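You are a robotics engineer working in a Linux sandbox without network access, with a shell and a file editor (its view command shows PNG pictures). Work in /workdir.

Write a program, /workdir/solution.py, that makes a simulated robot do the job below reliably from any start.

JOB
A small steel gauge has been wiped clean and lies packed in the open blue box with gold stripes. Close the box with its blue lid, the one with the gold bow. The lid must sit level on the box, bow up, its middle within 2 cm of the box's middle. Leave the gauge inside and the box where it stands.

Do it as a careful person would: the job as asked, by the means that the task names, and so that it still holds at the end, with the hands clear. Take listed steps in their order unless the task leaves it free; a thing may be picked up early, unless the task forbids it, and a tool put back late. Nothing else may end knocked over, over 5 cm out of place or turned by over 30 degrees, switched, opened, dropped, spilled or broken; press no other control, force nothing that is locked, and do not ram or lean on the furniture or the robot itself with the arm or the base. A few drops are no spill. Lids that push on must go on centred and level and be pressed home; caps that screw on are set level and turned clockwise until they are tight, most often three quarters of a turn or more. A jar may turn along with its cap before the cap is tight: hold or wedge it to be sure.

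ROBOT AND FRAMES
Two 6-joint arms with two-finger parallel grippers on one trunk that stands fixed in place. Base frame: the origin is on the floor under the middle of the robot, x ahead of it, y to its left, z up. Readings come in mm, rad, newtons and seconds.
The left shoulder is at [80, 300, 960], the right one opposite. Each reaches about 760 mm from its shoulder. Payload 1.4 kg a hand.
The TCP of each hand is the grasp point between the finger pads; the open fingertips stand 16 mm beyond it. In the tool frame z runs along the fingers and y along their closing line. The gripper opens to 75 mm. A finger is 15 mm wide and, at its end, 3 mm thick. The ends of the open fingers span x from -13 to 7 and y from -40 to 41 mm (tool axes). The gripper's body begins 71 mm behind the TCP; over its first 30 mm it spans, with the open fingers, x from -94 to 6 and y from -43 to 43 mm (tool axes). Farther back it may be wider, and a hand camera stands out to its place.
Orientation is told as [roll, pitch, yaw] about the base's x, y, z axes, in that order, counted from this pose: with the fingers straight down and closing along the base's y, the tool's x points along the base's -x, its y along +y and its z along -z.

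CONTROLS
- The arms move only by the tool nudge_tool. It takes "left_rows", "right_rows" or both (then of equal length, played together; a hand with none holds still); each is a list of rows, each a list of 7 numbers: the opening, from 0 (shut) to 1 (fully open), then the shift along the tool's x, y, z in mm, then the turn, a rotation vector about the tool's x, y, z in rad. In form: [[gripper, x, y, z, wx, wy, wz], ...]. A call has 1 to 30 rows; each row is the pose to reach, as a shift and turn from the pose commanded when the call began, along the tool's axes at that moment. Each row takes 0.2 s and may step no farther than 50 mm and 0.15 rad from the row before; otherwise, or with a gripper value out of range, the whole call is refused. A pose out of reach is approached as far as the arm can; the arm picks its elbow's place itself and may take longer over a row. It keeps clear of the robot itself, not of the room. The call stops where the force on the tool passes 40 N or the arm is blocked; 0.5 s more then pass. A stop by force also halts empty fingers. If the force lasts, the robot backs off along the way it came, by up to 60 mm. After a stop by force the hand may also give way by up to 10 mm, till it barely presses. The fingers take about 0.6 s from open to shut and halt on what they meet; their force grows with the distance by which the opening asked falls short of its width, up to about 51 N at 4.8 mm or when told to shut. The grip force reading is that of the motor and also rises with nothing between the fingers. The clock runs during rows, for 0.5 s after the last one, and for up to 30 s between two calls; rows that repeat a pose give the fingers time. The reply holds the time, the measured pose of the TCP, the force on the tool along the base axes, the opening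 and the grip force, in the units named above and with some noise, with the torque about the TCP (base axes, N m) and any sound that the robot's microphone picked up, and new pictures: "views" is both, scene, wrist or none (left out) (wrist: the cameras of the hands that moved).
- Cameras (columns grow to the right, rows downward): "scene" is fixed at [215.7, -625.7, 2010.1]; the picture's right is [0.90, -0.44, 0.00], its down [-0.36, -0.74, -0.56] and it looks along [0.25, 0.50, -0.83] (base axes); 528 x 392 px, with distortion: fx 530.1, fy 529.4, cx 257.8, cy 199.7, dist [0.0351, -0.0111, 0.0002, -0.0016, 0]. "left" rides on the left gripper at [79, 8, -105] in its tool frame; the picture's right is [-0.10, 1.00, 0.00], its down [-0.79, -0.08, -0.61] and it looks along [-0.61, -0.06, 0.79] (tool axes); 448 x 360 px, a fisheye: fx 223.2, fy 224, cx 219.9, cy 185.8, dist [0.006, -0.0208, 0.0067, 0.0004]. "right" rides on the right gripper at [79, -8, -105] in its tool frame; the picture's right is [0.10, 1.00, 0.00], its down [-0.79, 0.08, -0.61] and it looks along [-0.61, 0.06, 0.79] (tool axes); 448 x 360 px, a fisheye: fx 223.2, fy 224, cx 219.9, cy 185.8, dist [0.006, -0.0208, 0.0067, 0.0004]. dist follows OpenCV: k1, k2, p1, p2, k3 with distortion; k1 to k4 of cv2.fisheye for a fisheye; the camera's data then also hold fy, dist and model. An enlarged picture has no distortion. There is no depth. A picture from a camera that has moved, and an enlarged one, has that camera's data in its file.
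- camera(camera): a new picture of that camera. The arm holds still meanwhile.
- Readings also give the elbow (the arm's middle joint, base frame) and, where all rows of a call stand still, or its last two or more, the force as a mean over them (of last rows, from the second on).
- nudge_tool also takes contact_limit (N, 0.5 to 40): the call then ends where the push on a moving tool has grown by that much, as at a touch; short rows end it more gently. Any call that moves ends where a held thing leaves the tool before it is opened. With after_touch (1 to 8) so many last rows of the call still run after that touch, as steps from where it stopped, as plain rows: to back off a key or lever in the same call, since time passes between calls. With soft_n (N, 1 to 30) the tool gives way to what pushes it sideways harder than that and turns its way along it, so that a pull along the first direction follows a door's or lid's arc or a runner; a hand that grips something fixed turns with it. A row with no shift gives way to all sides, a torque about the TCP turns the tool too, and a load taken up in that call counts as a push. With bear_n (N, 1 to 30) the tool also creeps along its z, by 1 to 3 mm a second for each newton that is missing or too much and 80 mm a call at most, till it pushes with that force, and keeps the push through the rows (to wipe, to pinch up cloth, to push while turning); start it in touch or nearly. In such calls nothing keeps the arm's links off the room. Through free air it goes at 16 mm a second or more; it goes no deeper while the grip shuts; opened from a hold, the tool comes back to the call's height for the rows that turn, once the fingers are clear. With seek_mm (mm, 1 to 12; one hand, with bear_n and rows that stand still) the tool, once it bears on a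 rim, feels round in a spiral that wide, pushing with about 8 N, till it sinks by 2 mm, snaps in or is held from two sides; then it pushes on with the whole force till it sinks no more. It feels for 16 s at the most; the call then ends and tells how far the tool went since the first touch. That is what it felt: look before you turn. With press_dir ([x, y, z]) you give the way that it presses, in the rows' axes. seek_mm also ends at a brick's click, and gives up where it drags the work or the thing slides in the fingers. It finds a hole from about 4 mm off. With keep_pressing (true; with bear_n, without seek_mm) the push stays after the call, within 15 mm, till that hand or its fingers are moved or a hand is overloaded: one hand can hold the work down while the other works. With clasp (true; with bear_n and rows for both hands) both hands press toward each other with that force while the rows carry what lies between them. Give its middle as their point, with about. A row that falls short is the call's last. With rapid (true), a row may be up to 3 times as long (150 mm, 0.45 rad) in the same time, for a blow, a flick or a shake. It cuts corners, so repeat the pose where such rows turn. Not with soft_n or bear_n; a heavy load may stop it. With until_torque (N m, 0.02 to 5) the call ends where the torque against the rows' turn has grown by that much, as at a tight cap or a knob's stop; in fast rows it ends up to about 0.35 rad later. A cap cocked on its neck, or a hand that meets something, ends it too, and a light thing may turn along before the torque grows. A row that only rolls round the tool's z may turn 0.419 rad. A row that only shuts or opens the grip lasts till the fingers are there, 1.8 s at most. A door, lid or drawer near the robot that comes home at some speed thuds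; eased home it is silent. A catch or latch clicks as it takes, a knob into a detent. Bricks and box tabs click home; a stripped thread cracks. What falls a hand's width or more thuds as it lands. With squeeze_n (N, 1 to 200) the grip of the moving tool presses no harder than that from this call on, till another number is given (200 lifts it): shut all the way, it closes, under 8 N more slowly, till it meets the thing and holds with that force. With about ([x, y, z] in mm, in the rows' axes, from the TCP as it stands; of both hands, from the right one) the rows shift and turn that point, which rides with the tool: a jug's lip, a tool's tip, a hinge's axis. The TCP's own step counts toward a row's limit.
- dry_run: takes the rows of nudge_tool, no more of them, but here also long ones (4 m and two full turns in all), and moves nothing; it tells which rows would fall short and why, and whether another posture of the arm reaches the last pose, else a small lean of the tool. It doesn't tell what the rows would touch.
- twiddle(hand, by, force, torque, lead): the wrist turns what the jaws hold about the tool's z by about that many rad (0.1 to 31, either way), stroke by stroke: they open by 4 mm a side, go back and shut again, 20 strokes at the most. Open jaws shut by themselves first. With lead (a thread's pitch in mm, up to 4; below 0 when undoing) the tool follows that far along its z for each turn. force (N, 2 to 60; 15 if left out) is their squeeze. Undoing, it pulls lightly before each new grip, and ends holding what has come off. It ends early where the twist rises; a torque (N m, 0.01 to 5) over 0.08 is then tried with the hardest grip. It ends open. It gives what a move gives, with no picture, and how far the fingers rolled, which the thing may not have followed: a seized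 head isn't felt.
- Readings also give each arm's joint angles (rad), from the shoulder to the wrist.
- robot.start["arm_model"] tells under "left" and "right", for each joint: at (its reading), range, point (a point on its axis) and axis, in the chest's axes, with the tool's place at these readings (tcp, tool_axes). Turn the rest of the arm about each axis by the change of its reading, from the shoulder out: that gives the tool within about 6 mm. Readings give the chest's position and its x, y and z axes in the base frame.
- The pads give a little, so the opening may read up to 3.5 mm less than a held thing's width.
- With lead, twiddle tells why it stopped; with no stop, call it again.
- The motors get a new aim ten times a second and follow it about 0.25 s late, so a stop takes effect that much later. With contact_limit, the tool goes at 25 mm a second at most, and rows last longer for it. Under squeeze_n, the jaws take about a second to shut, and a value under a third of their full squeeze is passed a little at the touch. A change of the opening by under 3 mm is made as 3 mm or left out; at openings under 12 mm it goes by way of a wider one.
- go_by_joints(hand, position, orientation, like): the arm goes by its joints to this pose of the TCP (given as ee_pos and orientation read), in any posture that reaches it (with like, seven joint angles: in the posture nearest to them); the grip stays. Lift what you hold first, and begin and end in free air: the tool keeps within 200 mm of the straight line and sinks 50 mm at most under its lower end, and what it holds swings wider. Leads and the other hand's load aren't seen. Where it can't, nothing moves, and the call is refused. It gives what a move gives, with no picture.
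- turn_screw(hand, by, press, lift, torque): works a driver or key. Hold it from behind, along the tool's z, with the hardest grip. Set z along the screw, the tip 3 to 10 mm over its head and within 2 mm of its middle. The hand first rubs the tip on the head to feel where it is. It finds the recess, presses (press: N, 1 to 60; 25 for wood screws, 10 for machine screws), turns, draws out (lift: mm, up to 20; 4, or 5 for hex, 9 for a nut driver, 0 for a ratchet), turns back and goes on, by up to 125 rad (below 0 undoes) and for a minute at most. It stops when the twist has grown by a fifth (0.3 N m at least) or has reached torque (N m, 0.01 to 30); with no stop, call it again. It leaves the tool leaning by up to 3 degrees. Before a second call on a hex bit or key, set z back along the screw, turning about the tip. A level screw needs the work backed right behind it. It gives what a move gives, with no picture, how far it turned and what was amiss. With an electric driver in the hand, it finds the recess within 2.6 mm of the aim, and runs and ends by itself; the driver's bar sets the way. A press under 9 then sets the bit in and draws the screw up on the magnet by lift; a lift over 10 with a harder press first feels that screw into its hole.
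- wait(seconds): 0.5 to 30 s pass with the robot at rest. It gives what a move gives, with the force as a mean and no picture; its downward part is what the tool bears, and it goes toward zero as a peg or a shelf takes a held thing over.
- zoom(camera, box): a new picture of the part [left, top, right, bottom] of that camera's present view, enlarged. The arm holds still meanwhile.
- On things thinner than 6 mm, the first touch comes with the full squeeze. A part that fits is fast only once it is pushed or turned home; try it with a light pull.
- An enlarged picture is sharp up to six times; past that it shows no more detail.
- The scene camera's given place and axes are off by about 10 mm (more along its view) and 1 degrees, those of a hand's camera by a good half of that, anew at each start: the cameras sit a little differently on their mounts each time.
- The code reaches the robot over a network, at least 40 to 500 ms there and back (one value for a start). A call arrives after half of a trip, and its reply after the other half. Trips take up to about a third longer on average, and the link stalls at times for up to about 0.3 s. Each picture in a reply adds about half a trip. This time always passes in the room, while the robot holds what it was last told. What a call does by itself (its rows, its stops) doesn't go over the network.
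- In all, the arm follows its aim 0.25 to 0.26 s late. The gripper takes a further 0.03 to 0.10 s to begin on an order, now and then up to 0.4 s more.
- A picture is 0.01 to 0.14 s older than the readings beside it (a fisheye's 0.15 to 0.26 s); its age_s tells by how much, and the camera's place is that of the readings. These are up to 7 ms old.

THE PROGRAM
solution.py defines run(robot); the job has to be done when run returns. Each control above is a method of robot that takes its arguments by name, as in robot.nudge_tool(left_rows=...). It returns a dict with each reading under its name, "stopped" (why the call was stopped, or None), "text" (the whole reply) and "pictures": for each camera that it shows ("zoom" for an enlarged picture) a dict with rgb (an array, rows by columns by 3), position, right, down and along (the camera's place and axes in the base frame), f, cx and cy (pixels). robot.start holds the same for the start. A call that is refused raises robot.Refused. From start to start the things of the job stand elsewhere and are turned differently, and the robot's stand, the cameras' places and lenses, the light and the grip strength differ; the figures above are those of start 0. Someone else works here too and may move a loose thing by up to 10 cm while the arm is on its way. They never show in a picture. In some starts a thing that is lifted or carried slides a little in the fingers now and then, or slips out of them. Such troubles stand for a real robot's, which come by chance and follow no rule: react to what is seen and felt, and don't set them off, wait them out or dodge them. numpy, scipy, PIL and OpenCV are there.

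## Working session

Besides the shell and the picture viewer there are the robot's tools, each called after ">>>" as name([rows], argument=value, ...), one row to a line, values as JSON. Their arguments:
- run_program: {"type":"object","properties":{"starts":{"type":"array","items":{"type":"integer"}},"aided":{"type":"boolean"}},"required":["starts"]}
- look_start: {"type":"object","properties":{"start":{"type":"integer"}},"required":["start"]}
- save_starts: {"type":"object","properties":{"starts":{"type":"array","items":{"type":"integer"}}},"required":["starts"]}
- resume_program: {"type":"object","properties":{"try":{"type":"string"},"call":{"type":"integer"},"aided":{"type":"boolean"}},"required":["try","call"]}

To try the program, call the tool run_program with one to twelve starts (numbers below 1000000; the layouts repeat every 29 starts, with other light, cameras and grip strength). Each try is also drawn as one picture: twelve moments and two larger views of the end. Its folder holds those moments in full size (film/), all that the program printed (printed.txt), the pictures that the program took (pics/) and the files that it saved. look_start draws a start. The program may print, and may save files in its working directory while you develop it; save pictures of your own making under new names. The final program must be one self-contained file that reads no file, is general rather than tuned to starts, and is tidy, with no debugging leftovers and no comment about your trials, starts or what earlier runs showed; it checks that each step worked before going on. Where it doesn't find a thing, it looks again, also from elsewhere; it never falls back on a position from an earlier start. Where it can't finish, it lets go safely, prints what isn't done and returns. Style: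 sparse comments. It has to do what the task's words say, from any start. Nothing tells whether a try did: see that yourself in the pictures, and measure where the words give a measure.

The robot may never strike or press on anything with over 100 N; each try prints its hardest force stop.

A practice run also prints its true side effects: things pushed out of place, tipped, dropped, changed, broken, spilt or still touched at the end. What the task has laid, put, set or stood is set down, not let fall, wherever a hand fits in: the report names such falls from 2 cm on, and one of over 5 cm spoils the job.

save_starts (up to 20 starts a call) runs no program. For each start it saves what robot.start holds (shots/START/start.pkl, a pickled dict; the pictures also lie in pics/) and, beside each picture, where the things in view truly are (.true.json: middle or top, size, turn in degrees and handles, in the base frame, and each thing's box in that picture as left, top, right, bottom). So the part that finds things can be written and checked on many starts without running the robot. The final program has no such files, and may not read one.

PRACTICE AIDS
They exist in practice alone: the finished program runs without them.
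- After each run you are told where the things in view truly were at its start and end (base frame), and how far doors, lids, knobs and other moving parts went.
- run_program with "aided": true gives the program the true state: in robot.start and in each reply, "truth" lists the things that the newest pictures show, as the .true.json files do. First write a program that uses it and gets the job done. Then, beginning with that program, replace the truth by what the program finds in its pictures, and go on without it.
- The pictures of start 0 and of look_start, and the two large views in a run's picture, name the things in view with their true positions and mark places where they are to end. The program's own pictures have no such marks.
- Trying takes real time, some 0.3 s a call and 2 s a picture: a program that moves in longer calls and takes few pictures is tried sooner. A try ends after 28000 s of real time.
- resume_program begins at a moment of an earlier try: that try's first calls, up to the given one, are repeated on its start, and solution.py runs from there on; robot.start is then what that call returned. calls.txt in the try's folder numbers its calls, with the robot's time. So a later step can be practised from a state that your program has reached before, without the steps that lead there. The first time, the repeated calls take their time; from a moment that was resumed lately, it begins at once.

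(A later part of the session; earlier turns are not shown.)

```bash
cd /workdir; cat src/a_vision.py src/b_arm.py
```

```text
"""Close the gift box: take its lid by the knot of the bow and slide it down over the box's walls.

Lengths are in mm. A pose is a 4 x 4 matrix. The lid's origin is the middle of its lower rim, with x along
the loops of the bow; the box's origin is the middle of its upper rim, with x through the striped walls.
"""
from collections import namedtuple
from itertools import product

import cv2
import numpy as np
from scipy.ndimage import gaussian_filter1d, map_coordinates
from scipy.optimize import least_squares
from scipy.spatial.transform import Rotation

rad = np.radians
TABLE = 900.0
UP = np.array([0.0, 0.0, 1.0])


# ---------------------------------------------------------------- geometry

def frame(p=(0, 0, 0), R=np.eye(3)):
    T = np.eye(4)
    T[:3, :3], T[:3, 3] = R, p
    return T


def turn(vector):
    return Rotation.from_rotvec(vector).as_matrix()


def upright(x, y, z, yaw):
    return frame((x, y, z), turn([0, 0, yaw]))


def inv(T):
    return frame(-T[:3, :3].T @ T[:3, 3], T[:3, :3].T)


def apply(T, points):
    return np.asarray(points) @ T[:3, :3].T + T[:3, 3]


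def moved(T, step):
    """T shifted by step[:3] and turned about its own origin by step[3:]."""
    return frame(T[:3, 3] + step[:3], turn(step[3:]) @ T[:3, :3])


def between(A, B):
    """The step that moves A onto B; both may be stacks of poses."""
    spin = Rotation.from_matrix(B[..., :3, :3] @ np.swapaxes(A[..., :3, :3], -1, -2)).as_rotvec()
    return np.concatenate([B[..., :3, 3] - A[..., :3, 3], spin], -1)


def line(A, B, pace=25.0):
    """Poses on the straight way from A to B, at most pace mm and 0.1 rad apart."""
    step = between(A, B)
    n = int(np.ceil(max(np.linalg.norm(step[:3]) / pace, np.linalg.norm(step[3:]) / 0.1, 1)))
    return [moved(A, step * k / n) for k in range(1, n + 1)]


def raised(T, height):
    return frame((0, 0, height)) @ T


def yaw_of(T):
    return np.arctan2(T[1, 0] - T[0, 1], T[0, 0] + T[1, 1])


def lean_of(T):
    return np.arccos(np.clip(T[2, 2], -1, 1))


def wrap(angle, period=2 * np.pi):
    return (angle + period / 2) % period - period / 2


def unit(v):
    return v / (np.linalg.norm(v, axis=-1, keepdims=True) + 1e-12)


def grid(*axes):
    return np.stack(np.meshgrid(*axes, indexing="ij"), -1).reshape(-1, len(axes)).astype(float)


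# ---------------------------------------------------------------- the two shapes

class Shape:
    """A blue square prism with a gold band; radii are those of its lower, upright and upper edges."""

    def __init__(self, half, low, high, radii, band, is_box):
        self.half, self.low, self.high, self.radii, self.band, self.is_box = half, low, high, radii, band, is_box
        self.lo, self.hi = np.array([-half, -half, low]), np.array([half, half, high])
        self.middle, self.rest = (self.lo + self.hi) / 2, TABLE - low

    def cast(self, eye, rays, grow=0.0):
        """For rays in the shape's frame: which hit it, after how many ray lengths, and which come in by the top."""
        rays = np.where(np.abs(rays) < 1e-9, 1e-9, rays)
        a, b = (self.lo - grow - eye) / rays, (self.hi + grow - eye) / rays
        first, last = np.minimum(a, b), np.maximum(a, b)
        near = np.maximum(np.maximum(first[..., 0], first[..., 1]), first[..., 2])
        far = np.minimum(np.minimum(last[..., 0], last[..., 1]), last[..., 2])
        return (near < far) & (far > 0), near, near == b[..., 2]

    def distance(self, T, points):
        """From the shape at pose T; below 0 inside it."""
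        beyond = np.abs(apply(inv(T), points) - self.middle) - (self.hi - self.middle)
        return np.linalg.norm(beyond.clip(0), axis=-1) + np.minimum(beyond.max(-1), 0)

    def stripes(self):
        """Middle lines of the gold band as (start, end, face normal, direction across the band)."""
        h, X, Y = self.half + 0.4, np.array([1.0, 0, 0]), np.array([0, 1.0, 0])
        for s in (1, -1):
            if self.is_box:
                yield s * h * X + (self.low + 12) * UP, s * h * X + (self.high - 5) * UP, s * X, Y
            else:
                yield s * h * Y + (self.low + 4) * UP, s * h * Y + (self.high - 5) * UP, s * Y, X
                yield s * 30 * Y + (self.high + 0.4) * UP, s * (h - 6) * Y + (self.high + 0.4) * UP, UP, X

    def outline(self, eye, spacing):
        """Points on the visible borders of the blue, this angle apart; with each, its border's direction, outer side,
        number and blur (mm)."""
        rows = [np.zeros((0, 11))]
        # A face that is seen almost edge-on mirrors the room: it counts as unseen, and its borders as blurred.
        inside = np.clip(eye, self.lo + 0.01, self.hi - 0.01)
        eye = np.where(np.abs(eye - inside) < 0.025 * np.linalg.norm(eye), inside, eye)

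        def add(start, end, outward, blur=0.1):
            sights = unit(np.linspace(start, end, 20) - eye)
            arc = np.r_[0, np.linalg.norm(np.diff(sights, axis=0), axis=1).cumsum()]
            at = np.interp(np.linspace(0, arc[-1], int(arc[-1] / spacing) + 2), arc, np.linspace(0, 1, 20))
            border = np.r_[unit(end - start), outward, len(rows), blur]
            rows.append(np.c_[start + at[:, None] * (end - start), np.tile(border, (len(at), 1))])

        E, size = np.eye(3), (self.hi - self.lo) / 2
        for k, i, j in ((0, 1, 2), (1, 0, 2), (2, 0, 1)):
            for si, sj in ((1, 1), (1, -1), (-1, 1), (-1, -1)):
                r = self.radii[1 + sj if j == 2 else 1]
                centre = self.middle + si * (size[i] - r) * E[i] + sj * (size[j] - r) * E[j]
                sight = np.array([si * (eye - centre)[i], sj * (eye - centre)[j]])
                swing = np.arccos(min(1, r / np.linalg.norm(sight)))
                bearing, reach = np.arctan2(sight[1], sight[0]), (size[k] - max(self.radii) - 1) * E[k]
                rim = self.is_box and j == 2 and sj == 1
                if rim and sight.min() > r:
                    add(centre - reach + r * UP, centre + reach + r * UP, -si * E[i])
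                for angle in wrap(np.array([bearing + swing, bearing - swing])):
                    if 0 <= angle <= np.pi / 2 and not (rim and sight[0] < 0):
                        outward = si * np.cos(angle) * E[i] + sj * np.sin(angle) * E[j]
                        blur = 0.1 + 0.3 * r * (abs(np.sin(2 * angle)) < 0.25)
                        add(centre + r * outward - reach, centre + r * outward + reach, outward, blur)
        for start, end, normal, across in self.stripes():
            if unit(eye - end) @ normal > (0.06 if normal[2] else 0.3):
                for s in (1, -1):
                    add(start + s * self.band * across, end + s * self.band * across, -s * across)
        return np.vstack(rows)


LID = Shape(69.5, 0.0, 30.2, (0.3, 5.2, 3.1), 9.2, False)
BOX = Shape(65.5, -97.0, 0.0, (1.2, 1.8, 1.4), 9.15, True)
Fit = namedtuple("Fit", "pose cov support")


# ---------------------------------------------------------------- pictures

def blueness(rgb):
    """About 0.6 on the blue card, 0 on grey, purple and teal, below 0 on wood and gold."""
    r, g, b = rgb[..., 0], rgb[..., 1], rgb[..., 2]
    off_hue = 2 * (np.maximum(r - g, 0) + np.maximum(g - 0.8 * b, 0))
    return (b - r - np.clip(off_hue, 0, np.maximum(b - r, 0))) / (b + r + 25)


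class View:
    """A picture with its camera. "others" are (shape, pose) pairs that may hide the shape that is looked for."""

    def __init__(self, picture, pose=None):
        self.rgb = picture["rgb"].astype(np.float32)
        self.size = np.array(self.rgb.shape[1::-1])
        axes = Rotation.from_matrix(np.c_[picture["right"], picture["down"], picture["along"]]).as_matrix()
        self.pose = frame(picture["position"], axes) if pose is None else pose
        self.focal = np.array([picture["f"], picture.get("fy", picture["f"])])
        self.centre = np.array([picture["cx"], picture["cy"]])
        self.fisheye = picture.get("model") == "fisheye"
        self.dist = picture.get("dist", np.zeros(5))
        tint = blueness(cv2.GaussianBlur(self.rgb, (0, 0), 0.8))
        self.blue, self.warm = np.clip((tint - 0.1) / 0.15, 0, 1), np.clip((-tint - 0.08) / 0.08, 0, 1)

    @property
    def eye(self):
        return self.pose[:3, 3]

    def project(self, points):
        """Pixels of base-frame points, and whether they lie in the picture."""
        x, y, z = np.moveaxis((points - self.eye) @ self.pose[:3, :3], -1, 0)
        k = self.dist
        if self.fisheye:
            r = np.hypot(x, y) + 1e-9
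            angle = np.arctan2(r, z)
            s = np.minimum(angle, 1.3) ** 2
            gain = angle * (1 + s * (k[0] + s * (k[1] + s * (k[2] + s * k[3])))) / r
            u, v, ahead = x * gain, y * gain, angle < 1.03
        else:
            ahead = z > 0.5 * np.hypot(x, y)
            x, y = x / np.where(ahead, z, 1e6), y / np.where(ahead, z, 1e6)
            s = x * x + y * y
            gain = 1 + s * (k[0] + s * (k[1] + s * k[4]))
            u = x * gain + 2 * k[2] * x * y + k[3] * (s + 2 * x * x)
            v = y * gain + 2 * k[3] * x * y + k[2] * (s + 2 * y * y)
        pixels = np.stack([u, v], -1) * self.focal + self.centre
        return pixels, ahead & (pixels > 2).all(-1) & (pixels < self.size - 3).all(-1)

    def pick(self, image, points):
        pixels, inside = self.project(points)
        col, row = np.moveaxis(np.clip(np.rint(pixels), 0, self.size - 1).astype(int), -1, 0)
        return image[row, col] * inside

    def hidden(self, points, others, depth=1.0):
        out = np.zeros(len(points), bool)
        for shape, T in others:
            hit, near, _ = shape.cast(apply(inv(T), self.eye), (points - self.eye) @ T[:3, :3], 1.0)
            out |= hit & (near < depth)
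        return out

    def scorer(self, shape, centre, radius, others, shared=0.0):
        """A function that tells, for poses within this sphere, how much of the picture the shape explains and covers."""
        distance = np.linalg.norm(centre - self.eye)
        ahead = unit(centre - self.eye)
        side = unit(np.cross(ahead, self.pose[:3, 1]))
        fan = grid(*[np.linspace(-1, 1, 52)] * 2)
        fan = fan[np.linalg.norm(fan, axis=1) < 1] * np.arcsin(min(radius / distance, 0.92))
        rays = turn(fan @ [side, np.cross(ahead, side)]) @ ahead
        ends = self.eye + distance * rays
        keep = self.project(ends)[1] & ~self.hidden(ends, others)
        behind = self.hidden(ends[keep], others, 9.0)
        blue, warm = self.pick(self.blue, ends[keep]), self.pick(self.warm, ends[keep])
        grey, rays = 1 - blue - warm, rays[keep].astype(np.float32)
        wall = blue * np.where(behind, shared, 1) - 0.8 * warm - 0.4 * grey
        top = 0.6 * grey - warm - blue if shape.is_box else wall

        def score(R, t):
            hit, _, by_top = shape.cast(np.einsum("nji,nj->ni", R, self.eye - t)[:, None], rays @ R)
            return (hit * np.where(by_top, top, wall)).sum(1), hit.sum(1)
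        return score

    def borders(self, pixels, normals, span):
        """Along each normal, the offset to the nearest clear step out of the blue, and whether there is one."""
        s = np.arange(-span - 3, span + 3.01, 0.5)
        side = normals[:, ::-1] * [1, -1]
        at = (pixels[:, None, None] + s[:, None, None] * normals[:, None, None]
              + np.array([-1.0, 0, 1])[:, None] * side[:, None, None])
        colours = np.stack([map_coordinates(self.rgb[..., c], [at[..., 1], at[..., 0]], order=1, mode="nearest")
                            for c in range(3)], -1).mean(2)
        slope = 2 * np.linalg.norm(gaussian_filter1d(colours, 1.4, axis=1, order=1), axis=-1)
        blue = blueness(gaussian_filter1d(colours, 1.0, axis=1))
        inner, outer = np.maximum(blue[:, :-12], blue[:, 2:-10]), np.minimum(blue[:, 12:], blue[:, 10:-2])
        here = slope[:, 6:-6]
        peak = (here >= slope[:, 5:-7]) & (here > slope[:, 7:-5]) & (here > 5) & (inner > 0.05)
        merit = peak * np.sqrt(here) * np.clip(inner - outer + 0.1, 0.05, 0.6) * np.exp(-(s[6:-6] / span) ** 2)
        n, best = np.arange(len(pixels)), merit.argmax(1) + 6
        a, b, c = slope[n, best - 1], slope[n, best], slope[n, best + 1]
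        return s[best] + 0.25 * np.clip((a - c) / np.minimum(a - 2 * b + c, -1e-6), -1, 1), merit.max(1) > 0

    def fit(self, shape, guess, doubt, others=(), slack=8.0):
        """Fits the outline from a guess that is off by up to the slack (mm), held near it by the doubt (mm, rad).
        Each border may also be displaced as a whole, by about its blur."""
        T, scale = guess, self.focal[0] / np.linalg.norm(guess[:3, 3] - self.eye)
        spans = np.maximum(np.clip(slack * scale, 3, 30) * np.array([1, .8, .6, .4, .25, .15, 0, 0]), 2).round()
        for span in spans:
            outline = shape.outline(apply(inv(T), self.eye), np.clip(3 * scale, 2, 5) / self.focal[0])
            X = apply(T, outline[:, :3])
            pixels, inside = self.project(X)
            keep = inside & ~self.hidden(X, others)
            if keep.sum() < 20:
                return Fit(guess, np.diag(np.square(doubt)), 0.0)
            X, pixels = X[keep], pixels[keep]
            points, along, outward, border, blur = np.split(outline[keep], [3, 6, 9, 10], axis=1)
            tangent, away = (self.project(X + 0.1 * d @ T[:3, :3].T)[0] - pixels for d in (along, outward))
            normals = unit(tangent)[:, ::-1] * [1, -1]
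            normals *= np.sign((normals * away).sum(1))[:, None]
            offset, found = self.borders(pixels, normals, span)
            goal = pixels + offset[:, None] * normals
            play = (border == np.unique(border)) * (0.15 + blur * self.focal[0] / np.linalg.norm(X - self.eye, axis=1)[:, None])
            prior = np.diag(np.r_[1 / np.square(doubt), np.ones(play.shape[1])])
            shifts = np.zeros(play.shape[1])
            for _ in range(3):
                X = apply(T, points)
                now = self.project(X)[0]
                slide = np.stack([((self.project(X + 0.1 * e)[0] - now) * normals).sum(1) / 0.1 for e in np.eye(3)], 1)
                J, miss = np.c_[slide, np.cross(X - T[:3, 3], slide), play], ((goal - now) * normals).sum(1) - play @ shifts
                weight = found / (1 + (miss / (0.5 * span)) ** 2) ** 2 / (0.5 * span) ** 2
                information = J.T @ (J * weight[:, None]) + prior
                step = np.linalg.solve(information, J.T @ (weight * miss) + prior @ np.r_[between(T, guess), -shifts])
                T, shifts = moved(T, step[:6]), shifts + step[6:]
        good = found & (np.abs(miss) < 1.2)
        self.dbg = (now, goal, good, found, miss, points)
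        explained, covered = self.scorer(shape, apply(T, shape.middle), 110, others, 1.0)(T[None, :3, :3], T[None, :3, 3])
        support = min(good.sum() / (len(good) + 5), 0.35 + explained[0] / (covered[0] + 5))
        return Fit(T, np.linalg.inv(information)[:6, :6], support)

    def settle(self, shape, T, doubt, others=()):
        """Moves the pose until the shape covers the blue area near it."""
        random, score = np.random.default_rng(0), self.scorer(shape, apply(T, shape.middle), 140, others)
        mean, cov = np.zeros(6), np.diag(np.minimum(doubt, [12, 12, 12, .06, .06, .2]) ** 2)
        for _ in range(8):
            steps = random.multivariate_normal(mean, cov, 120)
            explained = score(turn(steps[:, 3:]) @ T[:3, :3], T[:3, 3] + steps[:, :3])[0]
            best = steps[np.argsort(-explained + 2 * np.square(steps / doubt).sum(1))[:16]]
            mean, cov = best.mean(0), 0.3 * cov + 0.7 * (best - mean).T @ (best - mean) / len(best)
        return moved(T, mean)

    def track(self, shape, guess, doubt, others=()):
        """Fits that are sought ever farther from the guess."""
        yield self.fit(shape, guess, doubt, others, 4.0)
        yield self.fit(shape, self.fit(shape, guess, doubt, others, 12.0).pose, doubt, others, 5.0)
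        rough = self.fit(shape, self.settle(shape, guess, doubt, others), doubt, others)
        yield self.fit(shape, rough.pose, doubt, others, 5.0)

    def gold_share(self, shape, T):
        """How much of the band's visible middle line is gold."""
        eye = apply(inv(T), self.eye)
        lines = [np.linspace(a, b, 8) for a, b, normal, _ in shape.stripes() if unit(eye - b) @ normal > 0.1]
        return self.pick(self.warm, apply(T, np.vstack(lines))).mean() if lines else 0.3

    def find(self, shape, centre, reach, doubt, others=()):
        """The best fit of the shape standing within the reach (x, y) of the centre, at any turn."""
        spots = grid(*(c + np.arange(-r, r + 1, 16) for c, r in zip(centre[:2], reach)), centre[2:3])
        blue = self.pick(self.blue, spots[:, None] + grid([-50, 0, 50], [-50, 0, 50], shape.middle[2:])).sum(1)
        for other, T in others:
            blue *= other.distance(T, spots + shape.middle) > 45
        spots, starts = spots[blue >= 1], []
        yaws = turn(np.arange(5)[:, None] * np.pi / 10 * UP)
        tiles = np.floor(spots[:, :2] / 80)
        for tile in np.unique(tiles, axis=0):
            t = np.repeat(spots[(tiles == tile).all(1)], len(yaws), 0)
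            R, middle = np.tile(yaws, (len(t) // len(yaws), 1, 1)), t.mean(0) + shape.middle
            explained = self.scorer(shape, middle, 150, others)(R, t)[0]
            starts.append((explained.max(), frame(t[explained.argmax()], R[explained.argmax()])))
        best, tried = Fit(frame(centre), np.eye(6), 0.0), []
        for explained, T in sorted(starts, key=lambda start: -start[0]):
            if explained < 10 or len(tried) == 4 or best.support > 0.75:
                break
            if all(np.linalg.norm(T[:3, 3] - p) > 40 for p in tried):
                tried.append(T[:3, 3])
                T = self.fit(shape, self.settle(shape, T, doubt, others), doubt, others).pose
                T = max((T, T @ upright(0, 0, 0, np.pi / 2)), key=lambda P: self.gold_share(shape, P))
                best = max(best, self.fit(shape, T, doubt, others, 5.0), key=lambda fit: fit.support)
        return best


# ---------------------------------------------------------------- arms

FINGERS_DOWN = np.diag([-1.0, 1.0, -1.0])
FINGERTIPS = np.array([[3.8, -40.1, 16.0], [3.8, 40.1, 16.0]])
JOINTS = [0, 1, 3, 4, 5, 6]
# Balls (x, y, z, radius in the tool frame) that cover the open fingers, the gripper's body, the wrist and the camera.
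HAND = np.r_[grid([0], [-38, 38], [8], [9]), grid([-30, -8], [-42, 42], [-28], [14]),
             grid([-80, -45, -12], [-45, 0, 45], [-80], [22]), grid([-45], [0], [-130, -180], [45]),
             grid([40], [0], [-110], [12]), grid([79], [0], [-105], [21])]


class Trouble(Exception):
    """A step did not work; the job goes on from a fresh look."""


def hand_pose(p, heading, lean):
    """Fingers leaning out from straight down toward the heading, closing level."""
    return frame(p, turn([0, 0, heading]) @ turn([0, -lean, 0]) @ FINGERS_DOWN)


def tip_near(view, pixel):
    """The end of the dark finger that lies near this pixel."""
    left, top = np.rint(pixel).astype(int) - 34
    patch = cv2.resize(view.rgb[top:top + 80, left:left + 68].mean(2), None, fx=4, fy=4, interpolation=cv2.INTER_CUBIC)
    dark = (patch < (np.percentile(patch, 3) + np.percentile(patch, 65)) / 2).astype(np.uint8)
    dark = cv2.morphologyEx(dark, cv2.MORPH_OPEN, cv2.getStructuringElement(cv2.MORPH_ELLIPSE, (13, 13)))
    count, labels, stats, _ = cv2.connectedComponentsWithStats(dark)
    if count < 2:
        return np.array([left, top], float)
    rows, cols = np.nonzero(labels == 1 + stats[1:, cv2.CC_STAT_AREA].argmax())
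    end = rows < rows.min() + 12
    return (np.array([cols[end].mean(), rows[end].mean()]) + 0.5) / 4 - 0.5 + [left, top]


class Arm:
    """One arm. Its true joint angles are the read ones plus an offset that the sightings reveal."""

    def __init__(self, robot, name, readings):
        self.robot, self.name, self.readings = robot, name, readings
        model, chest = robot.start["arm_model"][name], np.array(robot.start["chest position"])
        self.zero, self.limits, points, axes = (np.array(model[k])[JOINTS] for k in ("at", "range", "point", "axis"))
        self.points, self.axes, self.base = points + chest, unit(axes), points[0] + chest
        self.tool = frame(model["tcp"] + chest, Rotation.from_matrix(np.array(model["tool_axes"]).T).as_matrix())
        self.offset, self.aim, self.opening = np.zeros(6), self.read_pose, 1.0
        self.picture = robot.start["pictures"][name]
        self.mount = inv(self.read_pose) @ View(self.picture).pose

    @property
    def read_pose(self):
        R = Rotation.from_euler("xyz", self.readings[self.name + "_orientation"]).as_matrix()
        return frame(self.readings[self.name + "_ee_pos"], R @ FINGERS_DOWN)

    @property
    def joints(self):
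        return np.array(self.readings[self.name + "_joint angles"])[JOINTS]

    @property
    def width(self):
        return self.readings[self.name + "_grip_width"]

    @property
    def pose(self):
        true, read = self.forward([self.joints + self.offset, self.joints])[0]
        return true @ inv(read) @ self.read_pose

    @property
    def camera_pose(self):
        return self.pose @ self.mount

    def error_map(self):
        """A point, and how the camera shifts and turns about it with each unknown."""
        T, J = self.forward([self.joints + self.offset])
        return T[0, :3, 3], J[0]

    def correct(self, step):
        self.offset = self.offset + step

    def calibrate(self, view):
        """Corrects the camera's place on the hand by where it shows the open fingertips."""
        view.pose = self.mount
        seen = np.array([tip_near(view, pixel) for pixel in view.project(FINGERTIPS)[0]])
        fit = least_squares(lambda shift: (view.project(FINGERTIPS - shift)[0] - seen).ravel(), np.zeros(3))
        if np.abs(fit.fun).max() > 2.5 or np.linalg.norm(fit.x) > 28:
            return False
        self.mount = frame(fit.x) @ self.mount
        return True

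    def forward(self, q):
        """Tool poses and Jacobians for rows of joint angles."""
        T, points, axes = np.tile(np.eye(4), (len(q), 1, 1)), [], []
        for point, axis, angles in zip(self.points, self.axes, (q - self.zero).T):
            points.append(T[:, :3, :3] @ point + T[:, :3, 3])
            axes.append(T[:, :3, :3] @ axis)
            link = np.tile(np.eye(4), (len(q), 1, 1))
            link[:, :3, :3] = turn(angles[:, None] * axis)
            link[:, :3, 3] = point - link[:, :3, :3] @ point
            T = T @ link
        T = T @ self.tool
        return T, np.concatenate([np.cross(axes, T[:, :3, 3] - points), axes], -1).transpose(1, 2, 0)

    def solve(self, goals):
        """True joint angles for a stack of tool poses, and which poses they reach."""
        goals, scale = np.asarray(goals), np.array([1, 1, 1, 200, 200, 200.0])
        q, todo = np.tile(self.zero, (len(goals), 1)), np.arange(len(goals))
        for _ in range(25):
            T, J = self.forward(q[todo])
            error, J = between(T, goals[todo]) * scale, J * scale[:, None]
            normal = np.swapaxes(J, 1, 2) @ J + 20 * np.eye(6)
            step = np.linalg.solve(normal, np.swapaxes(J, 1, 2) @ error[..., None])[..., 0]
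            step /= np.maximum(1, np.abs(step).max(1, keepdims=True) / 0.5)
            q[todo] = np.clip(q[todo] + step, *self.limits.T)
            todo = todo[np.linalg.norm(error, axis=1) > 0.1]
            if not len(todo):
                break
        return q, ~np.isin(np.arange(len(goals)), todo)

    def strain(self, goals):
        """How near each pose is to a straight elbow or a joint's stop: 0 is at ease, 1 the most allowed, inf beyond."""
        q, reached = self.solve(goals)
        q = q - self.offset
        room = np.minimum(q - self.limits[:, 0], self.limits[:, 1] - q).min(1)
        strain = np.maximum((1.05 - q[:, 2]) / 0.5, (0.35 - room) / 0.3).clip(0)
        return np.where(reached & (strain <= 1), strain ** 2, np.inf)

    def reading_at(self, goal):
        """What the tool's pose will read when it truly is at the goal, or just short of it at full stretch."""
        q, reached = self.solve([frame(short * unit(self.base - goal[:3, 3])) @ goal for short in (0, 5, 10, 20)])
        if not reached.any():
            raise Trouble(f"a pose is out of the {self.name} arm's reach")
        return self.forward(q - self.offset)[0][reached.argmax()]

    def send(self, aims, **options):
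        """Plays the commanded poses."""
        aims = aims + aims[-1:]
        for start in range(0, len(aims), 30):
            part = aims[start:start + 30]
            rows = [[self.opening, *map(float, between(np.eye(4), inv(self.aim) @ aim))] for aim in part]
            reply = self.robot.nudge_tool(**{self.name + "_rows": rows}, **options)
            self.readings.update(reply)
            if reply["stopped"]:
                DBG('  STOPPED', self.name, reply["stopped"], '|', reply["text"][:300])
                self.aim = self.read_pose
                raise Trouble(f"the {self.name} arm was stopped: {reply['stopped']}")
            self.aim = part[-1]

    def move(self, *goals, pace=25.0):
        aims = [self.aim]
        for goal in goals:
            aims += line(aims[-1], self.reading_at(goal), pace)
        self.send(aims[1:])

    def nudge(self, goal, gain=1.0, pace=8.0, wiggle=0.0):
        """Moves the command by what the tool still lacks of the goal, so the joints' lag is kept.
        A wiggle, a shrinking level spiral of that radius, frees the joints of their friction at the end."""
        aim = moved(self.aim, gain * between(self.reading_at(self.pose), self.reading_at(goal)))
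        spiral = [frame(turn(k * np.pi / 2 * UP) @ [wiggle * (1 - k / 12), 0, 0]) @ aim for k in range(13 if wiggle else 0)]
        self.send(line(self.aim, aim, pace) + spiral)

    def home_in(self, goal, tolerance, tries=4, pace=8.0):
        """Nudges until the tool is within the tolerance (mm, rad) of the goal."""
        for _ in range(tries):
            error = between(self.pose, goal)
            if (np.abs(error) < tolerance).all():
                break
            self.nudge(goal, 0.85, pace)

    def grip(self, opening, **options):
        self.opening = opening
        self.send([self.aim], **options)


class SceneCamera:
    name = "scene"

    def __init__(self, robot):
        self.picture = robot.start["pictures"][self.name]
        self.camera_pose = View(self.picture).pose

    def error_map(self):
        return self.camera_pose[:3, 3], np.eye(6)

    def correct(self, step):
        self.camera_pose = moved(self.camera_pose, step)
```

```bash
cd /workdir; cat src/c_world.py
```

```text
# ---------------------------------------------------------------- where things are

SEATED = -26.0  # height of the lid's rim over the box's when it is home
# Doubts about a pose (mm, rad).
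STANDING = np.array([150, 150, 1.5, .002, .002, 1.0])
NUDGED = np.array([3, 3, 0, 0, 0, .03])
LOOSE = np.array([5, 5, 5, .1, .1, .1])
PERCHED = np.array([20, 20, 12, .12, .12, .2])
SIGHTING = np.array([.25, .25, .25, .003, .003, .003])


def squared(lid, box):
    """The lid's pose centred on the box's rim, in the nearest quarter turn."""
    return box @ upright(0, 0, 0, np.round(yaw_of(inv(box) @ lid) / (np.pi / 2)) * np.pi / 2)


class World:
    """A Kalman filter over the poses of box and lid and over the errors of the three cameras."""

    def __init__(self, robot, cameras):
        self.robot, self.cameras, self.pose, self.joints = robot, cameras, {}, {}
        self.slot = {key: slice(6 * i, 6 * i + 6) for i, key in enumerate([*cameras, BOX, LID])}
        self.cov = np.zeros((6 * len(self.slot),) * 2)
        for camera in cameras:
            is_arm = isinstance(camera, Arm)
            self.loosen(camera, [.015, .02, .02, .06, .06, .06] if is_arm else [12, 12, 12, .015, .015, .015])

    def loosen(self, key, doubt):
        self.cov[self.slot[key], self.slot[key]] += np.diag(np.square(doubt))

    def put(self, shape, pose, doubt):
        self.pose[shape] = pose
        self.cov[self.slot[shape], :] = self.cov[:, self.slot[shape]] = 0
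        self.loosen(shape, doubt)

    def drift(self, arm):
        """An arm's errors change as its joints travel."""
        travel = np.abs(arm.joints - self.joints.get(arm, arm.joints))
        self.loosen(arm, np.minimum(travel, 0.003) + 0.01 * travel + 0.0005)
        self.joints[arm] = arm.joints

    def hang(self, arm, pose, doubt):
        """Makes the lid share the errors of the arm that holds it."""
        self.drift(arm)
        self.put(LID, pose, np.zeros(6))
        share = np.eye(len(self.cov))
        share[self.slot[LID]] -= self.sighting_map(arm, LID)
        self.cov = share @ self.cov @ share.T
        self.loosen(LID, doubt)

    def others(self, shape):
        if shape is LID and LID in self.pose and self.pose[LID][2, 3] > BOX.rest - 45:
            return []
        return [item for item in self.pose.items() if item[0] is not shape]

    def shoot(self, camera, around=None, radius=115.0):
        """A new picture; enlarged around the point if that gains detail."""
        if isinstance(camera, Arm):
            self.drift(camera)
        if around is not None:
            view = View(camera.picture, camera.camera_pose)
            pixel, inside = view.project(around)
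            half = np.array([1.25, 1]) * radius * view.focal[0] / np.linalg.norm(around - view.eye)
            if inside and half[1] < 0.35 * view.size[1]:
                box = np.r_[np.maximum(pixel - half, 0), np.minimum(pixel + half, view.size)]
                reply = self.robot.zoom(camera=camera.name, box=[int(round(x)) for x in box])
                return View(reply["pictures"]["zoom"], camera.camera_pose)
        return View(self.robot.camera(camera=camera.name)["pictures"][camera.name], camera.camera_pose)

    def sighting_map(self, camera, shape):
        """How each unknown shifts and turns the shape in this camera's picture."""
        pivot, J = camera.error_map()
        H = np.zeros((6, len(self.cov)))
        H[:, self.slot[shape]] = np.eye(6)
        H[:, self.slot[camera]] = -np.r_[J[:3] + np.cross(J[3:].T, self.pose[shape][:3, 3] - pivot).T, J[3:]]
        return H

    def doubt(self, camera, shape):
        H = self.sighting_map(camera, shape)
        return np.sqrt(np.diag(H @ self.cov @ H.T))

    def compare(self, camera, shape, fit):
        """How far a sighting is from what is expected, how far it may be, and its merit in view of that."""
        H, miss = self.sighting_map(camera, shape), between(self.pose[shape], fit.pose)
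        depth = np.r_[0.006 * (fit.pose[:3, 3] - camera.camera_pose[:3, 3]), 0, 0, 0]
        spread = H @ self.cov @ H.T + 2 * fit.cov + np.outer(depth, depth) + np.diag(np.square(SIGHTING))
        return miss, spread, fit.support - 0.006 * miss @ np.linalg.solve(spread, miss)

    def absorb(self, camera, shape, fit):
        miss, spread, merit = self.compare(camera, shape, fit)
        DBG('    see', camera.name, 'box' if shape.is_box else 'lid', f'{fit.support:.2f} {merit:.2f}', miss * DEG, np.sqrt(np.diag(fit.cov)) * DEG)
        gain = self.cov @ self.sighting_map(camera, shape).T @ np.linalg.inv(spread)
        self.cov = self.cov - gain @ spread @ gain.T
        step = gain @ miss
        for each in self.cameras:
            each.correct(step[self.slot[each]])
        for each in self.pose:
            self.pose[each] = moved(self.pose[each], step[self.slot[each]])

    def follow(self, camera, view, shape, least=0.55):
        """Looks for the shape where it should be; returns the merit of the sighting, or 0."""
        view.pose, best, best_merit = camera.camera_pose, None, 0.0
        doubt = 2 * self.doubt(camera, shape) + [4, 4, 4, .025, .025, .04]
        TRACK(view, shape, self.pose[shape], doubt, self.others(shape))
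        for fit in view.track(shape, self.pose[shape], doubt, self.others(shape)):
            merit = self.compare(camera, shape, fit)[2]
            if merit > least:
                best, best_merit, least = fit, merit, merit + 0.03
            if least > 0.85:
                break
        if best:
            self.absorb(camera, shape, best)
        else: DBG('    miss', camera.name, 'box' if shape.is_box else 'lid', f'{fit.support:.2f} {merit:.2f}')
        return best_merit

    def follow_all(self, views, shape, least=0.55):
        return max([self.follow(camera, view, shape, least) for camera, view in views.items()])

    def search(self, camera, view, shape, centre, reach):
        """Looks for the shape standing anywhere within the reach (x, y) of the centre."""
        view.pose, before = camera.camera_pose, (dict(self.pose), self.cov.copy())
        self.put(shape, frame(centre), STANDING)
        doubt = np.minimum(1.5 * self.doubt(camera, shape) + [0, 0, 5, .01, .01, 0], [40, 40, 50, .12, .12, .3])
        fit = view.find(shape, np.asarray(centre, float), reach, doubt, self.others(shape))
        DBG('    search', camera.name, 'box' if shape.is_box else 'lid', f'{fit.support:.2f}', desc(fit.pose))
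        self.pose[shape] = upright(*fit.pose[:2, 3], centre[2], yaw_of(fit.pose))
        if self.compare(camera, shape, fit)[2] > 0.6:
            self.absorb(camera, shape, fit)
            return True
        self.pose, self.cov = before
        return False

    def search_at_box(self, views):
        """Looks for the lid lying on the box, tipped over its rim or leaning against it."""
        box, last = self.pose[BOX], self.pose[LID]
        guesses, level = [last, raised(squared(last, box), SEATED)], upright(0, 0, 0, yaw_of(inv(box) @ last))
        for eighth in range(8):
            way = turn(eighth * np.pi / 4 * UP)[:, 0]
            for out, height, tilt in [(5, -12, 10), (40, -6, 12), (112, -44, 50)][:3 - eighth % 2]:
                guesses.append(box @ frame(out * way + height * UP, turn(rad(tilt) * np.cross(UP, way))) @ level)
        fits = []
        for camera, view in views.items():
            view.pose = camera.camera_pose
            fits += [view.fit(LID, view.fit(LID, guess, PERCHED, (), 12.0).pose, PERCHED, (), 5.0) for guess in guesses]
        best = max(fits, key=lambda fit: fit.support)
        DBG('    perch', f'{best.support:.2f}', desc(inv(box) @ best.pose), 'guess', divmod([f is best for f in fits].index(True), len(guesses)))
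        if best.support < 0.65:
            return False
        self.put(LID, best.pose, LOOSE)
        return self.follow_all(views, LID, 0.5) > 0
```

```bash
cd /workdir; cat src/d_plan.py
```

```text
# ---------------------------------------------------------------- plans

TWIST = rad(6)       # the fingers hold the bow turned by this much
CROSSING = 30.0      # height of the lid's rim over the box's while it is carried there
LIFT = 26.0
LOOKOUTS = ((370, 260, 1120, -20, 38), (380, 180, 1130, -5, 36), (350, 370, 1130, 5, 40))  # x, y, z, heading, lean
LID_RIM = np.vstack([grid([LID.half], np.linspace(-65, 65, 11), [0]) @ turn(k * np.pi / 2 * UP) for k in range(4)])
Pick = namedtuple("Pick", "cost arm lid grasp skew")


def grasp_of(lean, short=0):
    """The tool's pose in the lid's frame with the fingertips on the sides of the knot, or this far short of it."""
    return upright(0, 0, 0, TWIST) @ hand_pose((8 - short, 0, 37), 0, rad(lean)) @ frame((0, 0, -16))


def lowest(lid):
    return apply(lid, LID_RIM)[:, 2].min()


def backed(hand, back, up):
    """The hand drawn back from where it leans, and raised."""
    return frame(back * np.cross(UP, hand[:3, 1]) + up * UP) @ hand


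def swung(pick, lid, share=1.0):
    """The lid after fingers that shut at a skew to the bow have swung it into line."""
    return lid @ upright(*pick.grasp[:2, 3], 0, share * pick.skew) @ upright(*-pick.grasp[:2, 3], 0, 0)


def approach(pick, lid):
    """Poses to look from, to come down from, and to shut the fingers at."""
    hand = swung(pick, lid) @ pick.grasp
    return backed(hand, 70, 65), backed(hand, 18, 28), hand


class Planner:
    def __init__(self, world, arms):
        self.world, self.arms, self.nearest_x = world, arms, None

    def note_table(self):
        """The nearest corner of what stands on the table at first tells how near the lid may be set down."""
        corners = [apply(T, grid([-s.half, s.half], [-s.half, s.half], [0])) for s, T in self.world.pose.items()]
        self.nearest_x = self.nearest_x or np.min(corners, axis=(0, 1))[0] + 50

    @property
    def box(self):
        return self.world.pose[BOX]

    @property
    def closer(self):
        return min(self.arms, key=lambda arm: np.linalg.norm(arm.base - self.box[:3, 3]))

    @property
    def helper(self):
        return next(arm for arm in self.arms if arm is not self.closer)

    def lid_gap(self, lids):
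        rims = np.einsum("nij,mj->nmi", np.asarray(lids)[:, :3], np.c_[LID_RIM, np.ones(len(LID_RIM))])
        return BOX.distance(self.box, rims).min(1)

    def cost(self, arm, hands, lid=None, margin=8.0):
        """The strain at each tool pose; inf where the hand comes too near the table, the box or this lid."""
        balls = np.einsum("nij,mj->nmi", np.asarray(hands)[:, :3], np.c_[HAND[:, :3], np.ones(len(HAND))])
        gap = np.minimum(balls[..., 2] - TABLE + margin - 4, BOX.distance(self.box, balls))
        if lid is not None:
            gap = np.minimum(gap, LID.distance(raised(lid, 22), balls))
        return np.where((gap - HAND[:, 3]).min(1) > margin, arm.strain(hands), np.inf)

    def lift(self, lid):
        """How far the lid has to rise to come free."""
        return LIFT if lowest(lid) < TABLE + 20 else self.box[2, 3] + 20 - lowest(lid)

    def picks(self, arm, lid, leans, skews):
        """The ways for the arm to take the lid."""
        if lean_of(lid) > rad(4):
            leans = (*leans, 66, 71)
        picks, hands = [], []
        for side, lean, skew, short in product((0, np.pi), leans, skews, (0, 10, 20, 30)):
            pick = Pick(0, arm, lid @ upright(0, 0, 0, side), grasp_of(lean, short), rad(skew))
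            gap = self.lid_gap([swung(pick, pick.lid, share) for share in (0.5, 1)]).min() if skew else np.inf
            if gap > -8:
                cost = (skew / 25) ** 2 + (short / 30) ** 2 + ((lean - 55) / 25) ** 2 + (max(12 - gap, 0) / 6) ** 2
                poses = approach(pick, pick.lid)
                picks.append(pick._replace(cost=cost))
                hands += [*poses, raised(poses[-1], self.lift(lid))]
        strains = self.cost(arm, hands).reshape(len(picks), -1).max(1)
        return [pick._replace(cost=pick.cost + strain) for pick, strain in zip(picks, strains) if strain < np.inf]

    def seat(self, grasp):
        """The cost and the pose of the lid on the box's rim, in the quarter turn that suits the arm best."""
        seats = [self.box @ upright(0, 0, 0, k * np.pi / 2) for k in range(4)]
        costs = self.closer.strain([raised(seat, CROSSING) @ grasp for seat in seats])
        return costs.min(), seats[costs.argmin()]

    def carry(self, lid, grasp):
        """The cost of bringing the lifted lid over the box, and the lid's poses on that way."""
        cost, seat = self.seat(grasp)
        over = raised(seat, CROSSING)
        if cost == np.inf or lowest(lid) > self.box[2, 3] + 12 or np.linalg.norm(lid[:2, 3] - over[:2, 3]) < 100:
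            return cost, [over]
        (x, y), turned = lid[:2, 3], wrap(yaw_of(seat) - yaw_of(lid))
        vias = [upright(max(x - back, min(x, self.nearest_x)), y + share * (over[1, 3] - y), over[2, 3], yaw_of(lid) + part * turned)
                for back in (0, 25, 50, 80, 120) for share in (0, 0.1, 0.2, 0.3, 0.4, 0.5) for part in (0, 0.5, 1)]
        costs = self.closer.strain([via @ grasp for via in vias]) + [0.002 * (x - via[0, 3]) for via in vias]
        least_gap = min(15, self.lid_gap([lid])[0] - 2)
        for i in np.argsort(costs)[:np.isfinite(costs).sum()]:
            if self.lid_gap(line(lid, vias[i], 8) + [raised(vias[i], -CROSSING)]).min() > least_gap:
                return max(cost, costs[i]), [vias[i], over]
        return np.inf, []

    def closing(self, lid, skews=(0, 15, -15, 30, -30)):
        """The best way to take the lid straight to the box, or None."""
        best = None
        for pick in sorted(self.picks(self.closer, lid, (50, 54, 57, 59, 61), skews), key=lambda pick: pick.cost + self.seat(pick.grasp)[0])[:6]:
            held = raised(swung(pick, pick.lid), self.lift(lid))
            cost = pick.cost + self.carry(held, pick.grasp)[0]
            if cost < (best.cost if best else np.inf):
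                best = pick._replace(cost=cost)
        return best

    def stops(self):
        """Places beside the box from which the lid is easy to put on, with their costs."""
        arm, (x, y) = self.closer, self.box[:2, 3]
        toward = np.sign(self.helper.base[1] - arm.base[1])
        grasps = [grasp_of(lean, short) for lean, short in ((52, 0), (56, 0), (60, 0), (61, 10), (61, 20))]
        stops = [upright(self.nearest_x + out, y + toward * aside, TABLE, toward * rad(yaw))
                 for out in (0, 25) for aside in (170, 185, 205) for yaw in range(-15, 50, 10)]
        costs = np.min([self.cost(arm, [raised(stop, 60) @ grasp for stop in stops]) + self.seat(grasp)[0] for grasp in grasps], 0)
        return [(cost, stop) for cost, stop, gap in zip(costs, stops, self.lid_gap(stops)) if cost < np.inf and gap > 22]

    def staging(self, lid):
        """The best way to take the lid and set it down at a better place, and that place; or None."""
        stops, options = self.stops(), []
        for arm in self.arms if stops else ():
            picks = self.picks(arm, lid, (35, 42, 48, 54, 58, 61), (0, 15, -15, 25, -25, 35, -35, 45, -45))
            for pick in sorted(picks, key=lambda pick: pick.cost)[:12]:
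                costs = self.cost(arm, [raised(stop, up) @ pick.grasp for _, stop in stops for up in (0, LIFT)])
                options += [(pick.cost + cost + later, pick, stop) for cost, (later, stop) in zip(costs.reshape(-1, 2).max(1), stops)]
        for cost, pick, stop in sorted(options, key=lambda option: option[0]):
            if cost < np.inf and self.shift(raised(swung(pick, pick.lid), self.lift(lid)), stop, pick.arm, pick.grasp):
                return pick._replace(cost=cost), stop
        return None

    def shift(self, lid, stop, arm, grasp):
        """The lifted lid's poses on a way past the box to above the stop; empty if there is none."""
        end = raised(stop, LIFT)
        least_gap = min(12, self.lid_gap([lid])[0] - 2)
        for via in (None, frame(end[:3, 3], lid[:3, :3]), frame(np.r_[end[:2, 3], lid[2, 3]], lid[:3, :3])):
            way = [end] if via is None else [via, end]
            lids = [T for A, B in zip([lid] + way, way) for T in line(A, B, 10)]
            if self.lid_gap(lids).min() > least_gap and np.isfinite(self.cost(arm, [T @ grasp for T in lids])).all():
                return way
        return []

    def route(self, arm, goal, lid):
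        """Tool poses on a free way to the goal for an empty hand."""
        start, rest = arm.pose, self.rest(arm)
        for margin in (20, 8, 0):
            for way in ([], [backed(goal, 30, 50)], [backed(start, 30, 50), backed(goal, 30, 50)], [rest],
                        [backed(start, 30, 50), rest], [backed(start, 30, 50), rest, backed(goal, 30, 50)]):
                hands = [T for A, B in zip([start] + way, way + [goal]) for T in line(A, B, 15)]
                if np.isfinite(self.cost(arm, hands, lid, margin)).all():
                    return way + [goal]
        raise Trouble(f"no free way for the {arm.name} hand")

    @staticmethod
    def rest(arm, lookout=LOOKOUTS[0]):
        """A pose clear of the table from which the hand's camera overlooks it."""
        side, (x, y, z, heading, lean) = np.sign(arm.base[1]), lookout
        return hand_pose((x, side * y, z), side * rad(heading), rad(lean))

    def watch(self):
        """A pose from which the helper's camera sees box and lid from the side."""
        arm, middle = self.helper, self.box[:3, 3]
        toward = np.sign(middle[1] - arm.base[1])
        poses = [hand_pose(middle + [-back, -toward * 330, 14], toward * rad(heading), rad(63)) @ frame(-arm.mount[:3, 3])
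                 for back, heading in ((15, 70), (30, 62), (45, 55), (150, 50), (220, 40))]
        return next((T for T, cost in zip(poses, self.cost(arm, poses)) if cost < 0.7), self.rest(arm))
```

```bash
cd /workdir; cat src/e_job.py; cat dev/dbg.py
```

```text
# ---------------------------------------------------------------- the job

WORKPLACE, WORKPLACE_REACH = (600, 0), (220, 420)
HOVER = 14.0


class Job:
    def __init__(self, robot):
        readings = dict(robot.start)
        self.arms = [Arm(robot, name, readings) for name in ("left", "right")]
        self.scene = SceneCamera(robot)
        self.world = World(robot, [self.scene, *self.arms])
        self.plan = Planner(self.world, self.arms)
        self.holder = self.grasp = None
        self.trail = []

    @property
    def lid(self):
        return self.holder.pose @ inv(self.grasp) if self.holder else self.world.pose[LID]

    @property
    def box(self):
        return self.world.pose[BOX]

    def wake(self):
        for arm in self.arms:
            calibrated = arm.calibrate(View(arm.picture))
            arm.move(raised(arm.pose, 110), Planner.rest(arm), pace=40)
            if not calibrated:
                arm.calibrate(self.world.shoot(arm))
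            DBG('calibrate', calibrated, arm.mount[:3, 3])

    def park(self, lookout=LOOKOUTS[0]):
        for arm in self.arms:
            goal = Planner.rest(arm, lookout)
            if np.linalg.norm(between(arm.pose, goal)[:3]) > 50:
                arm.move(*self.plan.route(arm, goal, self.lid) if self.plan.nearest_x else [goal], pace=35)

    def locate(self, shape, views):
        world, merit = self.world, 0
        if shape in world.pose:
            world.loosen(shape, NUDGED)
            merit = world.follow_all(views, shape)
            if merit > 0.7:
                return True
        for camera, view in views.items():
            if world.search(camera, view, shape, (*WORKPLACE, shape.rest), WORKPLACE_REACH):
                for other in views:
                    if other is not camera:
                        world.follow(other, views[other], shape)
                return True
        return shape is LID and len(world.pose) == 2 and world.search_at_box(views) or merit > 0.62

    def survey(self):
        missing = [LID, BOX]
        for lookout in LOOKOUTS:
            DBG('survey')
            self.park(lookout)
            views = {camera: self.world.shoot(camera) for camera in self.world.cameras}
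            missing = [shape for shape in missing if not self.locate(shape, views)]
            if not missing:
                STATE(self)
                return self.plan.note_table()
        raise Trouble(f"the {'lid' if LID in missing else 'box'} is not in sight")

    def closed(self):
        lid = inv(self.box) @ self.lid
        return np.hypot(*lid[:2, 3]) < 10 and lid[2, 3] < SEATED + 6 and lean_of(lid) < rad(3)

    def close_views(self, cameras):
        middle = (self.lid[:3, 3] + self.box[:3, 3]) / 2
        radius = 110 + np.linalg.norm(middle - self.box[:3, 3])
        return {camera: self.world.shoot(camera, middle - 25 * UP, radius) for camera in cameras}

    def take(self, pick):
        arm = pick.arm
        self.world.pose[LID] = pick.lid
        DBG('take', arm.name, f'cost {pick.cost:.2f} lean {np.degrees(np.arccos(-pick.grasp[2,2])):.0f} skew {np.degrees(pick.skew):.0f}')
        arm.move(*self.plan.route(arm, approach(pick, self.lid)[0], self.lid))
        for stage, above, tolerance in ((1, 0, [5, 5, 5, .05, .05, .05]), (2, 3, [3, 3, 2.5, .03, .03, .04]), (2, 0, [4, 4, 3.5, .04, .04, .05])):
            self.world.loosen(LID, NUDGED)
            if not self.world.follow(arm, self.world.shoot(arm), LID, 0.6):
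                raise Trouble("the lid is no longer where it was")
            goal = approach(pick, self.lid)[stage]
            if above:
                arm.nudge(raised(goal, above))
            arm.home_in(goal, tolerance)
        lift = self.plan.lift(self.lid)
        self.holder, self.grasp = arm, pick.grasp
        arm.grip(0.0, squeeze_n=30)
        self.check_hold()
        self.trail = [arm.pose, raised(arm.pose, lift)]
        arm.home_in(self.trail[-1], [9, 9, 7, .1, .1, .1], 3)
        self.check_hold()

    def check_hold(self, views=None):
        """Measures how the lid lies in the hand."""
        arm, world = self.holder, self.world
        if not 8 < arm.width < 28:
            self.trail = []
            raise Trouble("the lid is not in the hand")
        world.hang(arm, self.lid, LOOSE)
        if not world.follow_all(views or {arm: world.shoot(arm)}, LID):
            world.hang(arm, self.lid, 3 * LOOSE)
            if not world.follow_all(self.close_views(world.cameras), LID):
                raise Trouble("the lid is not seen in the hand")
        self.grasp = inv(world.pose[LID]) @ arm.pose
        DBG('  grasp', self.grasp[:3, 3], Rotation.from_matrix(self.grasp[:3, :3] @ FINGERS_DOWN).as_euler('ZYX', degrees=True), arm.width)

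    def measure(self):
        """Sights the held lid and the box together; returns the lid's pose in the box's frame."""
        views = self.close_views([self.holder, self.plan.helper, self.scene])
        self.check_hold(views)
        self.world.loosen(BOX, NUDGED / 3)
        if self.world.follow_all(views, BOX, 0.5) < 0.7:
            if not self.locate(BOX, {camera: self.world.shoot(camera) for camera in self.world.cameras}):
                raise Trouble("the box is out of sight")
        self.grasp = inv(self.world.pose[LID]) @ self.holder.pose
        STATE(self)
        return inv(self.box) @ self.lid

    def bring(self, lid):
        hand = lid @ self.grasp
        self.trail.append(hand)
        self.holder.nudge(hand, pace=15)
        self.holder.home_in(hand, [6, 6, 5, .03, .03, .05], 2)

    def carry(self):
        for _ in range(5):
            self.measure()
            cost, way = self.plan.carry(self.lid, self.grasp)
            DBG('carry', f'{cost:.2f}', [desc(T) for T in way])
            if cost == np.inf:
                break
            self.bring(way[0])
            if len(way) == 1:
                return
        raise Trouble("no way to carry the lid to the box")

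    def put_on(self):
        arm, plan = self.holder, self.plan
        self.carry()
        plan.helper.move(*plan.route(plan.helper, plan.watch(), None))
        for tries in range(16):
            self.measure()
            goal = squared(self.lid, self.box) @ frame((-0.5, 0, HOVER))
            error = np.abs(between(self.lid, goal))
            DBG('  align', between(self.lid, goal) * DEG)
            if error[:2].max() > 40:
                self.carry()
            elif error[:2].max() + BOX.half * error[5] > 1.2 + 0.15 * tries or error[2] > 9 or lean_of(self.lid) > rad(1.5):
                arm.nudge(goal @ self.grasp, np.array([.85, .85, .7, .85, .85, .85]), wiggle=4)
            elif self.slide_on():
                return
        raise Trouble("the lid does not go on")

    def slide_on(self):
        """Lowers the aligned lid. If it lands on the rim, it is worked toward the middle; failing that, lifted again."""
        arm, start = self.holder, self.box
        arm.nudge(raised(arm.pose, start[2, 3] - 7 - self.lid[2, 3]), pace=3)
        for wiggle in (4.5, 6, 7, 7, 0):
            DBG('  down', arm.readings[arm.name + '_force'], 'lag', between(arm.read_pose, arm.aim)[:3])
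            lid = self.measure()
            if apply(lid, LID_RIM)[:, 2].max() < -2.5 and np.abs(lid[:2, 3]).max() < 4:
                arm.nudge(raised(arm.pose, SEATED - 2 - lid[2, 3]), pace=4)
                return True
            if not wiggle or np.abs(lid[:2, 3]).max() > 12 or np.linalg.norm(between(start, self.box)[:2]) > 6:
                break
            step = between(self.lid, squared(self.lid, self.box)) * [1, 1, 0, 0, 0, 1] - [0, 0, 2, 0, 0, 0]
            arm.nudge(moved(self.lid, step) @ self.grasp, wiggle=wiggle)
        DBG('  lift')
        arm.home_in(raised(arm.pose, self.plan.lift(self.lid)), [9, 9, 6, .1, .1, .1], 3)
        return False

    def set_aside(self, stop):
        arm = self.holder
        way = self.plan.shift(self.lid, stop, arm, self.grasp)
        if not way:
            raise Trouble("no way to carry the lid past the box")
        for lid in way:
            self.trail.append(lid @ self.grasp)
            arm.nudge(self.trail[-1], pace=15)
            self.check_hold()
        arm.home_in(raised(arm.pose, TABLE - lowest(self.lid)), [8, 8, 3, .1, .1, .1], 3)

    def let_go(self):
        arm = self.holder
        self.world.put(LID, self.lid, LOOSE)
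        self.holder, self.trail = None, []
        arm.grip(1.0)
        arm.move(backed(arm.pose, 20, 35), backed(arm.pose, 70, 70), pace=15)

    def give_up_hold(self):
        """Takes a lid that is still held back along its way, and lets go of it where it lay."""
        while self.trail:
            self.holder.home_in(self.trail.pop(), [8, 8, 5, .1, .1, .1], 3)
        if self.holder:
            self.let_go()

    def inspect(self):
        views = self.close_views(self.world.cameras)
        self.world.loosen(BOX, NUDGED)
        self.world.follow_all(views, BOX, 0.5)
        self.world.search_at_box(views)
        DBG('inspect')
        STATE(self)

    def advance(self):
        """Takes the lid to the box, or first to a place from which it can be taken there."""
        direct, staged = self.plan.closing(self.lid), self.plan.staging(self.lid)
        if direct and (not staged or direct.cost < staged[0].cost + 0.5):
            self.take(direct)
            self.put_on()
            self.let_go()
            self.inspect()
        elif staged:
            self.take(staged[0])
            self.set_aside(staged[1])
            self.let_go()
        else:
            raise Trouble("no hand can take the lid where it lies")


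def run(robot):
    job, attempts = Job(robot), 10
    job.wake()
    for attempt in range(attempts + 1):
        try:
            job.give_up_hold()
            job.survey()
            if job.closed():
                print("The box is closed.")
                return
            if attempt < attempts:
                job.advance()
        except (Trouble, robot.Refused) as trouble:
            DBG('TROUBLE', trouble)
            print("Setback:", trouble)
    print("Not done: the lid is not on the box.")


np.set_printoptions(precision=1,suppress=True,linewidth=200)
DEG=np.array([1,1,1,57.3,57.3,57.3])
def desc(T): return f"{T[:3,3]} yaw {np.degrees(yaw_of(T)):.1f} up {np.degrees(T[:2,2])}"
_log=open('dbg.txt','w')
def DBG(*a): print(*a,file=_log,flush=True)
def STATE(job):
    rd=job.arms[0].readings
    tr={t['name']:t for t in rd.get('truth',[])}
    DBG(f"  t={rd['clock']:.0f} box",desc(job.box),'| lid',desc(job.lid),'| rel',desc(inv(job.box)@job.lid))
    if tr: DBG('     truth',*[(tr[k]['centre'],tr[k]['yaw'],tr[k]['tilt']) for k in ('gift box','box lid') if k in tr])
    DBG('     offsets',*[np.degrees(a.offset) for a in job.arms])
import pickle as _pk
_rec=open('rec.pkl','wb')
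_init=View.__init__
def _i(self,picture,pose=None):
    _init(self,picture,pose); self.pic={k:v for k,v in picture.items()}
_n=[0]
def TRACK(self,shape,guess,doubt,others):
    _pk.dump(dict(pic=self.pic,pose=self.pose,box=shape.is_box,guess=guess,doubt=doubt,others=[(s.is_box,T) for s,T in others],n=_n[0]),_rec); _rec.flush()
    _log.write(f'#{_n[0]}'); _n[0]+=1
View.__init__=_i
```

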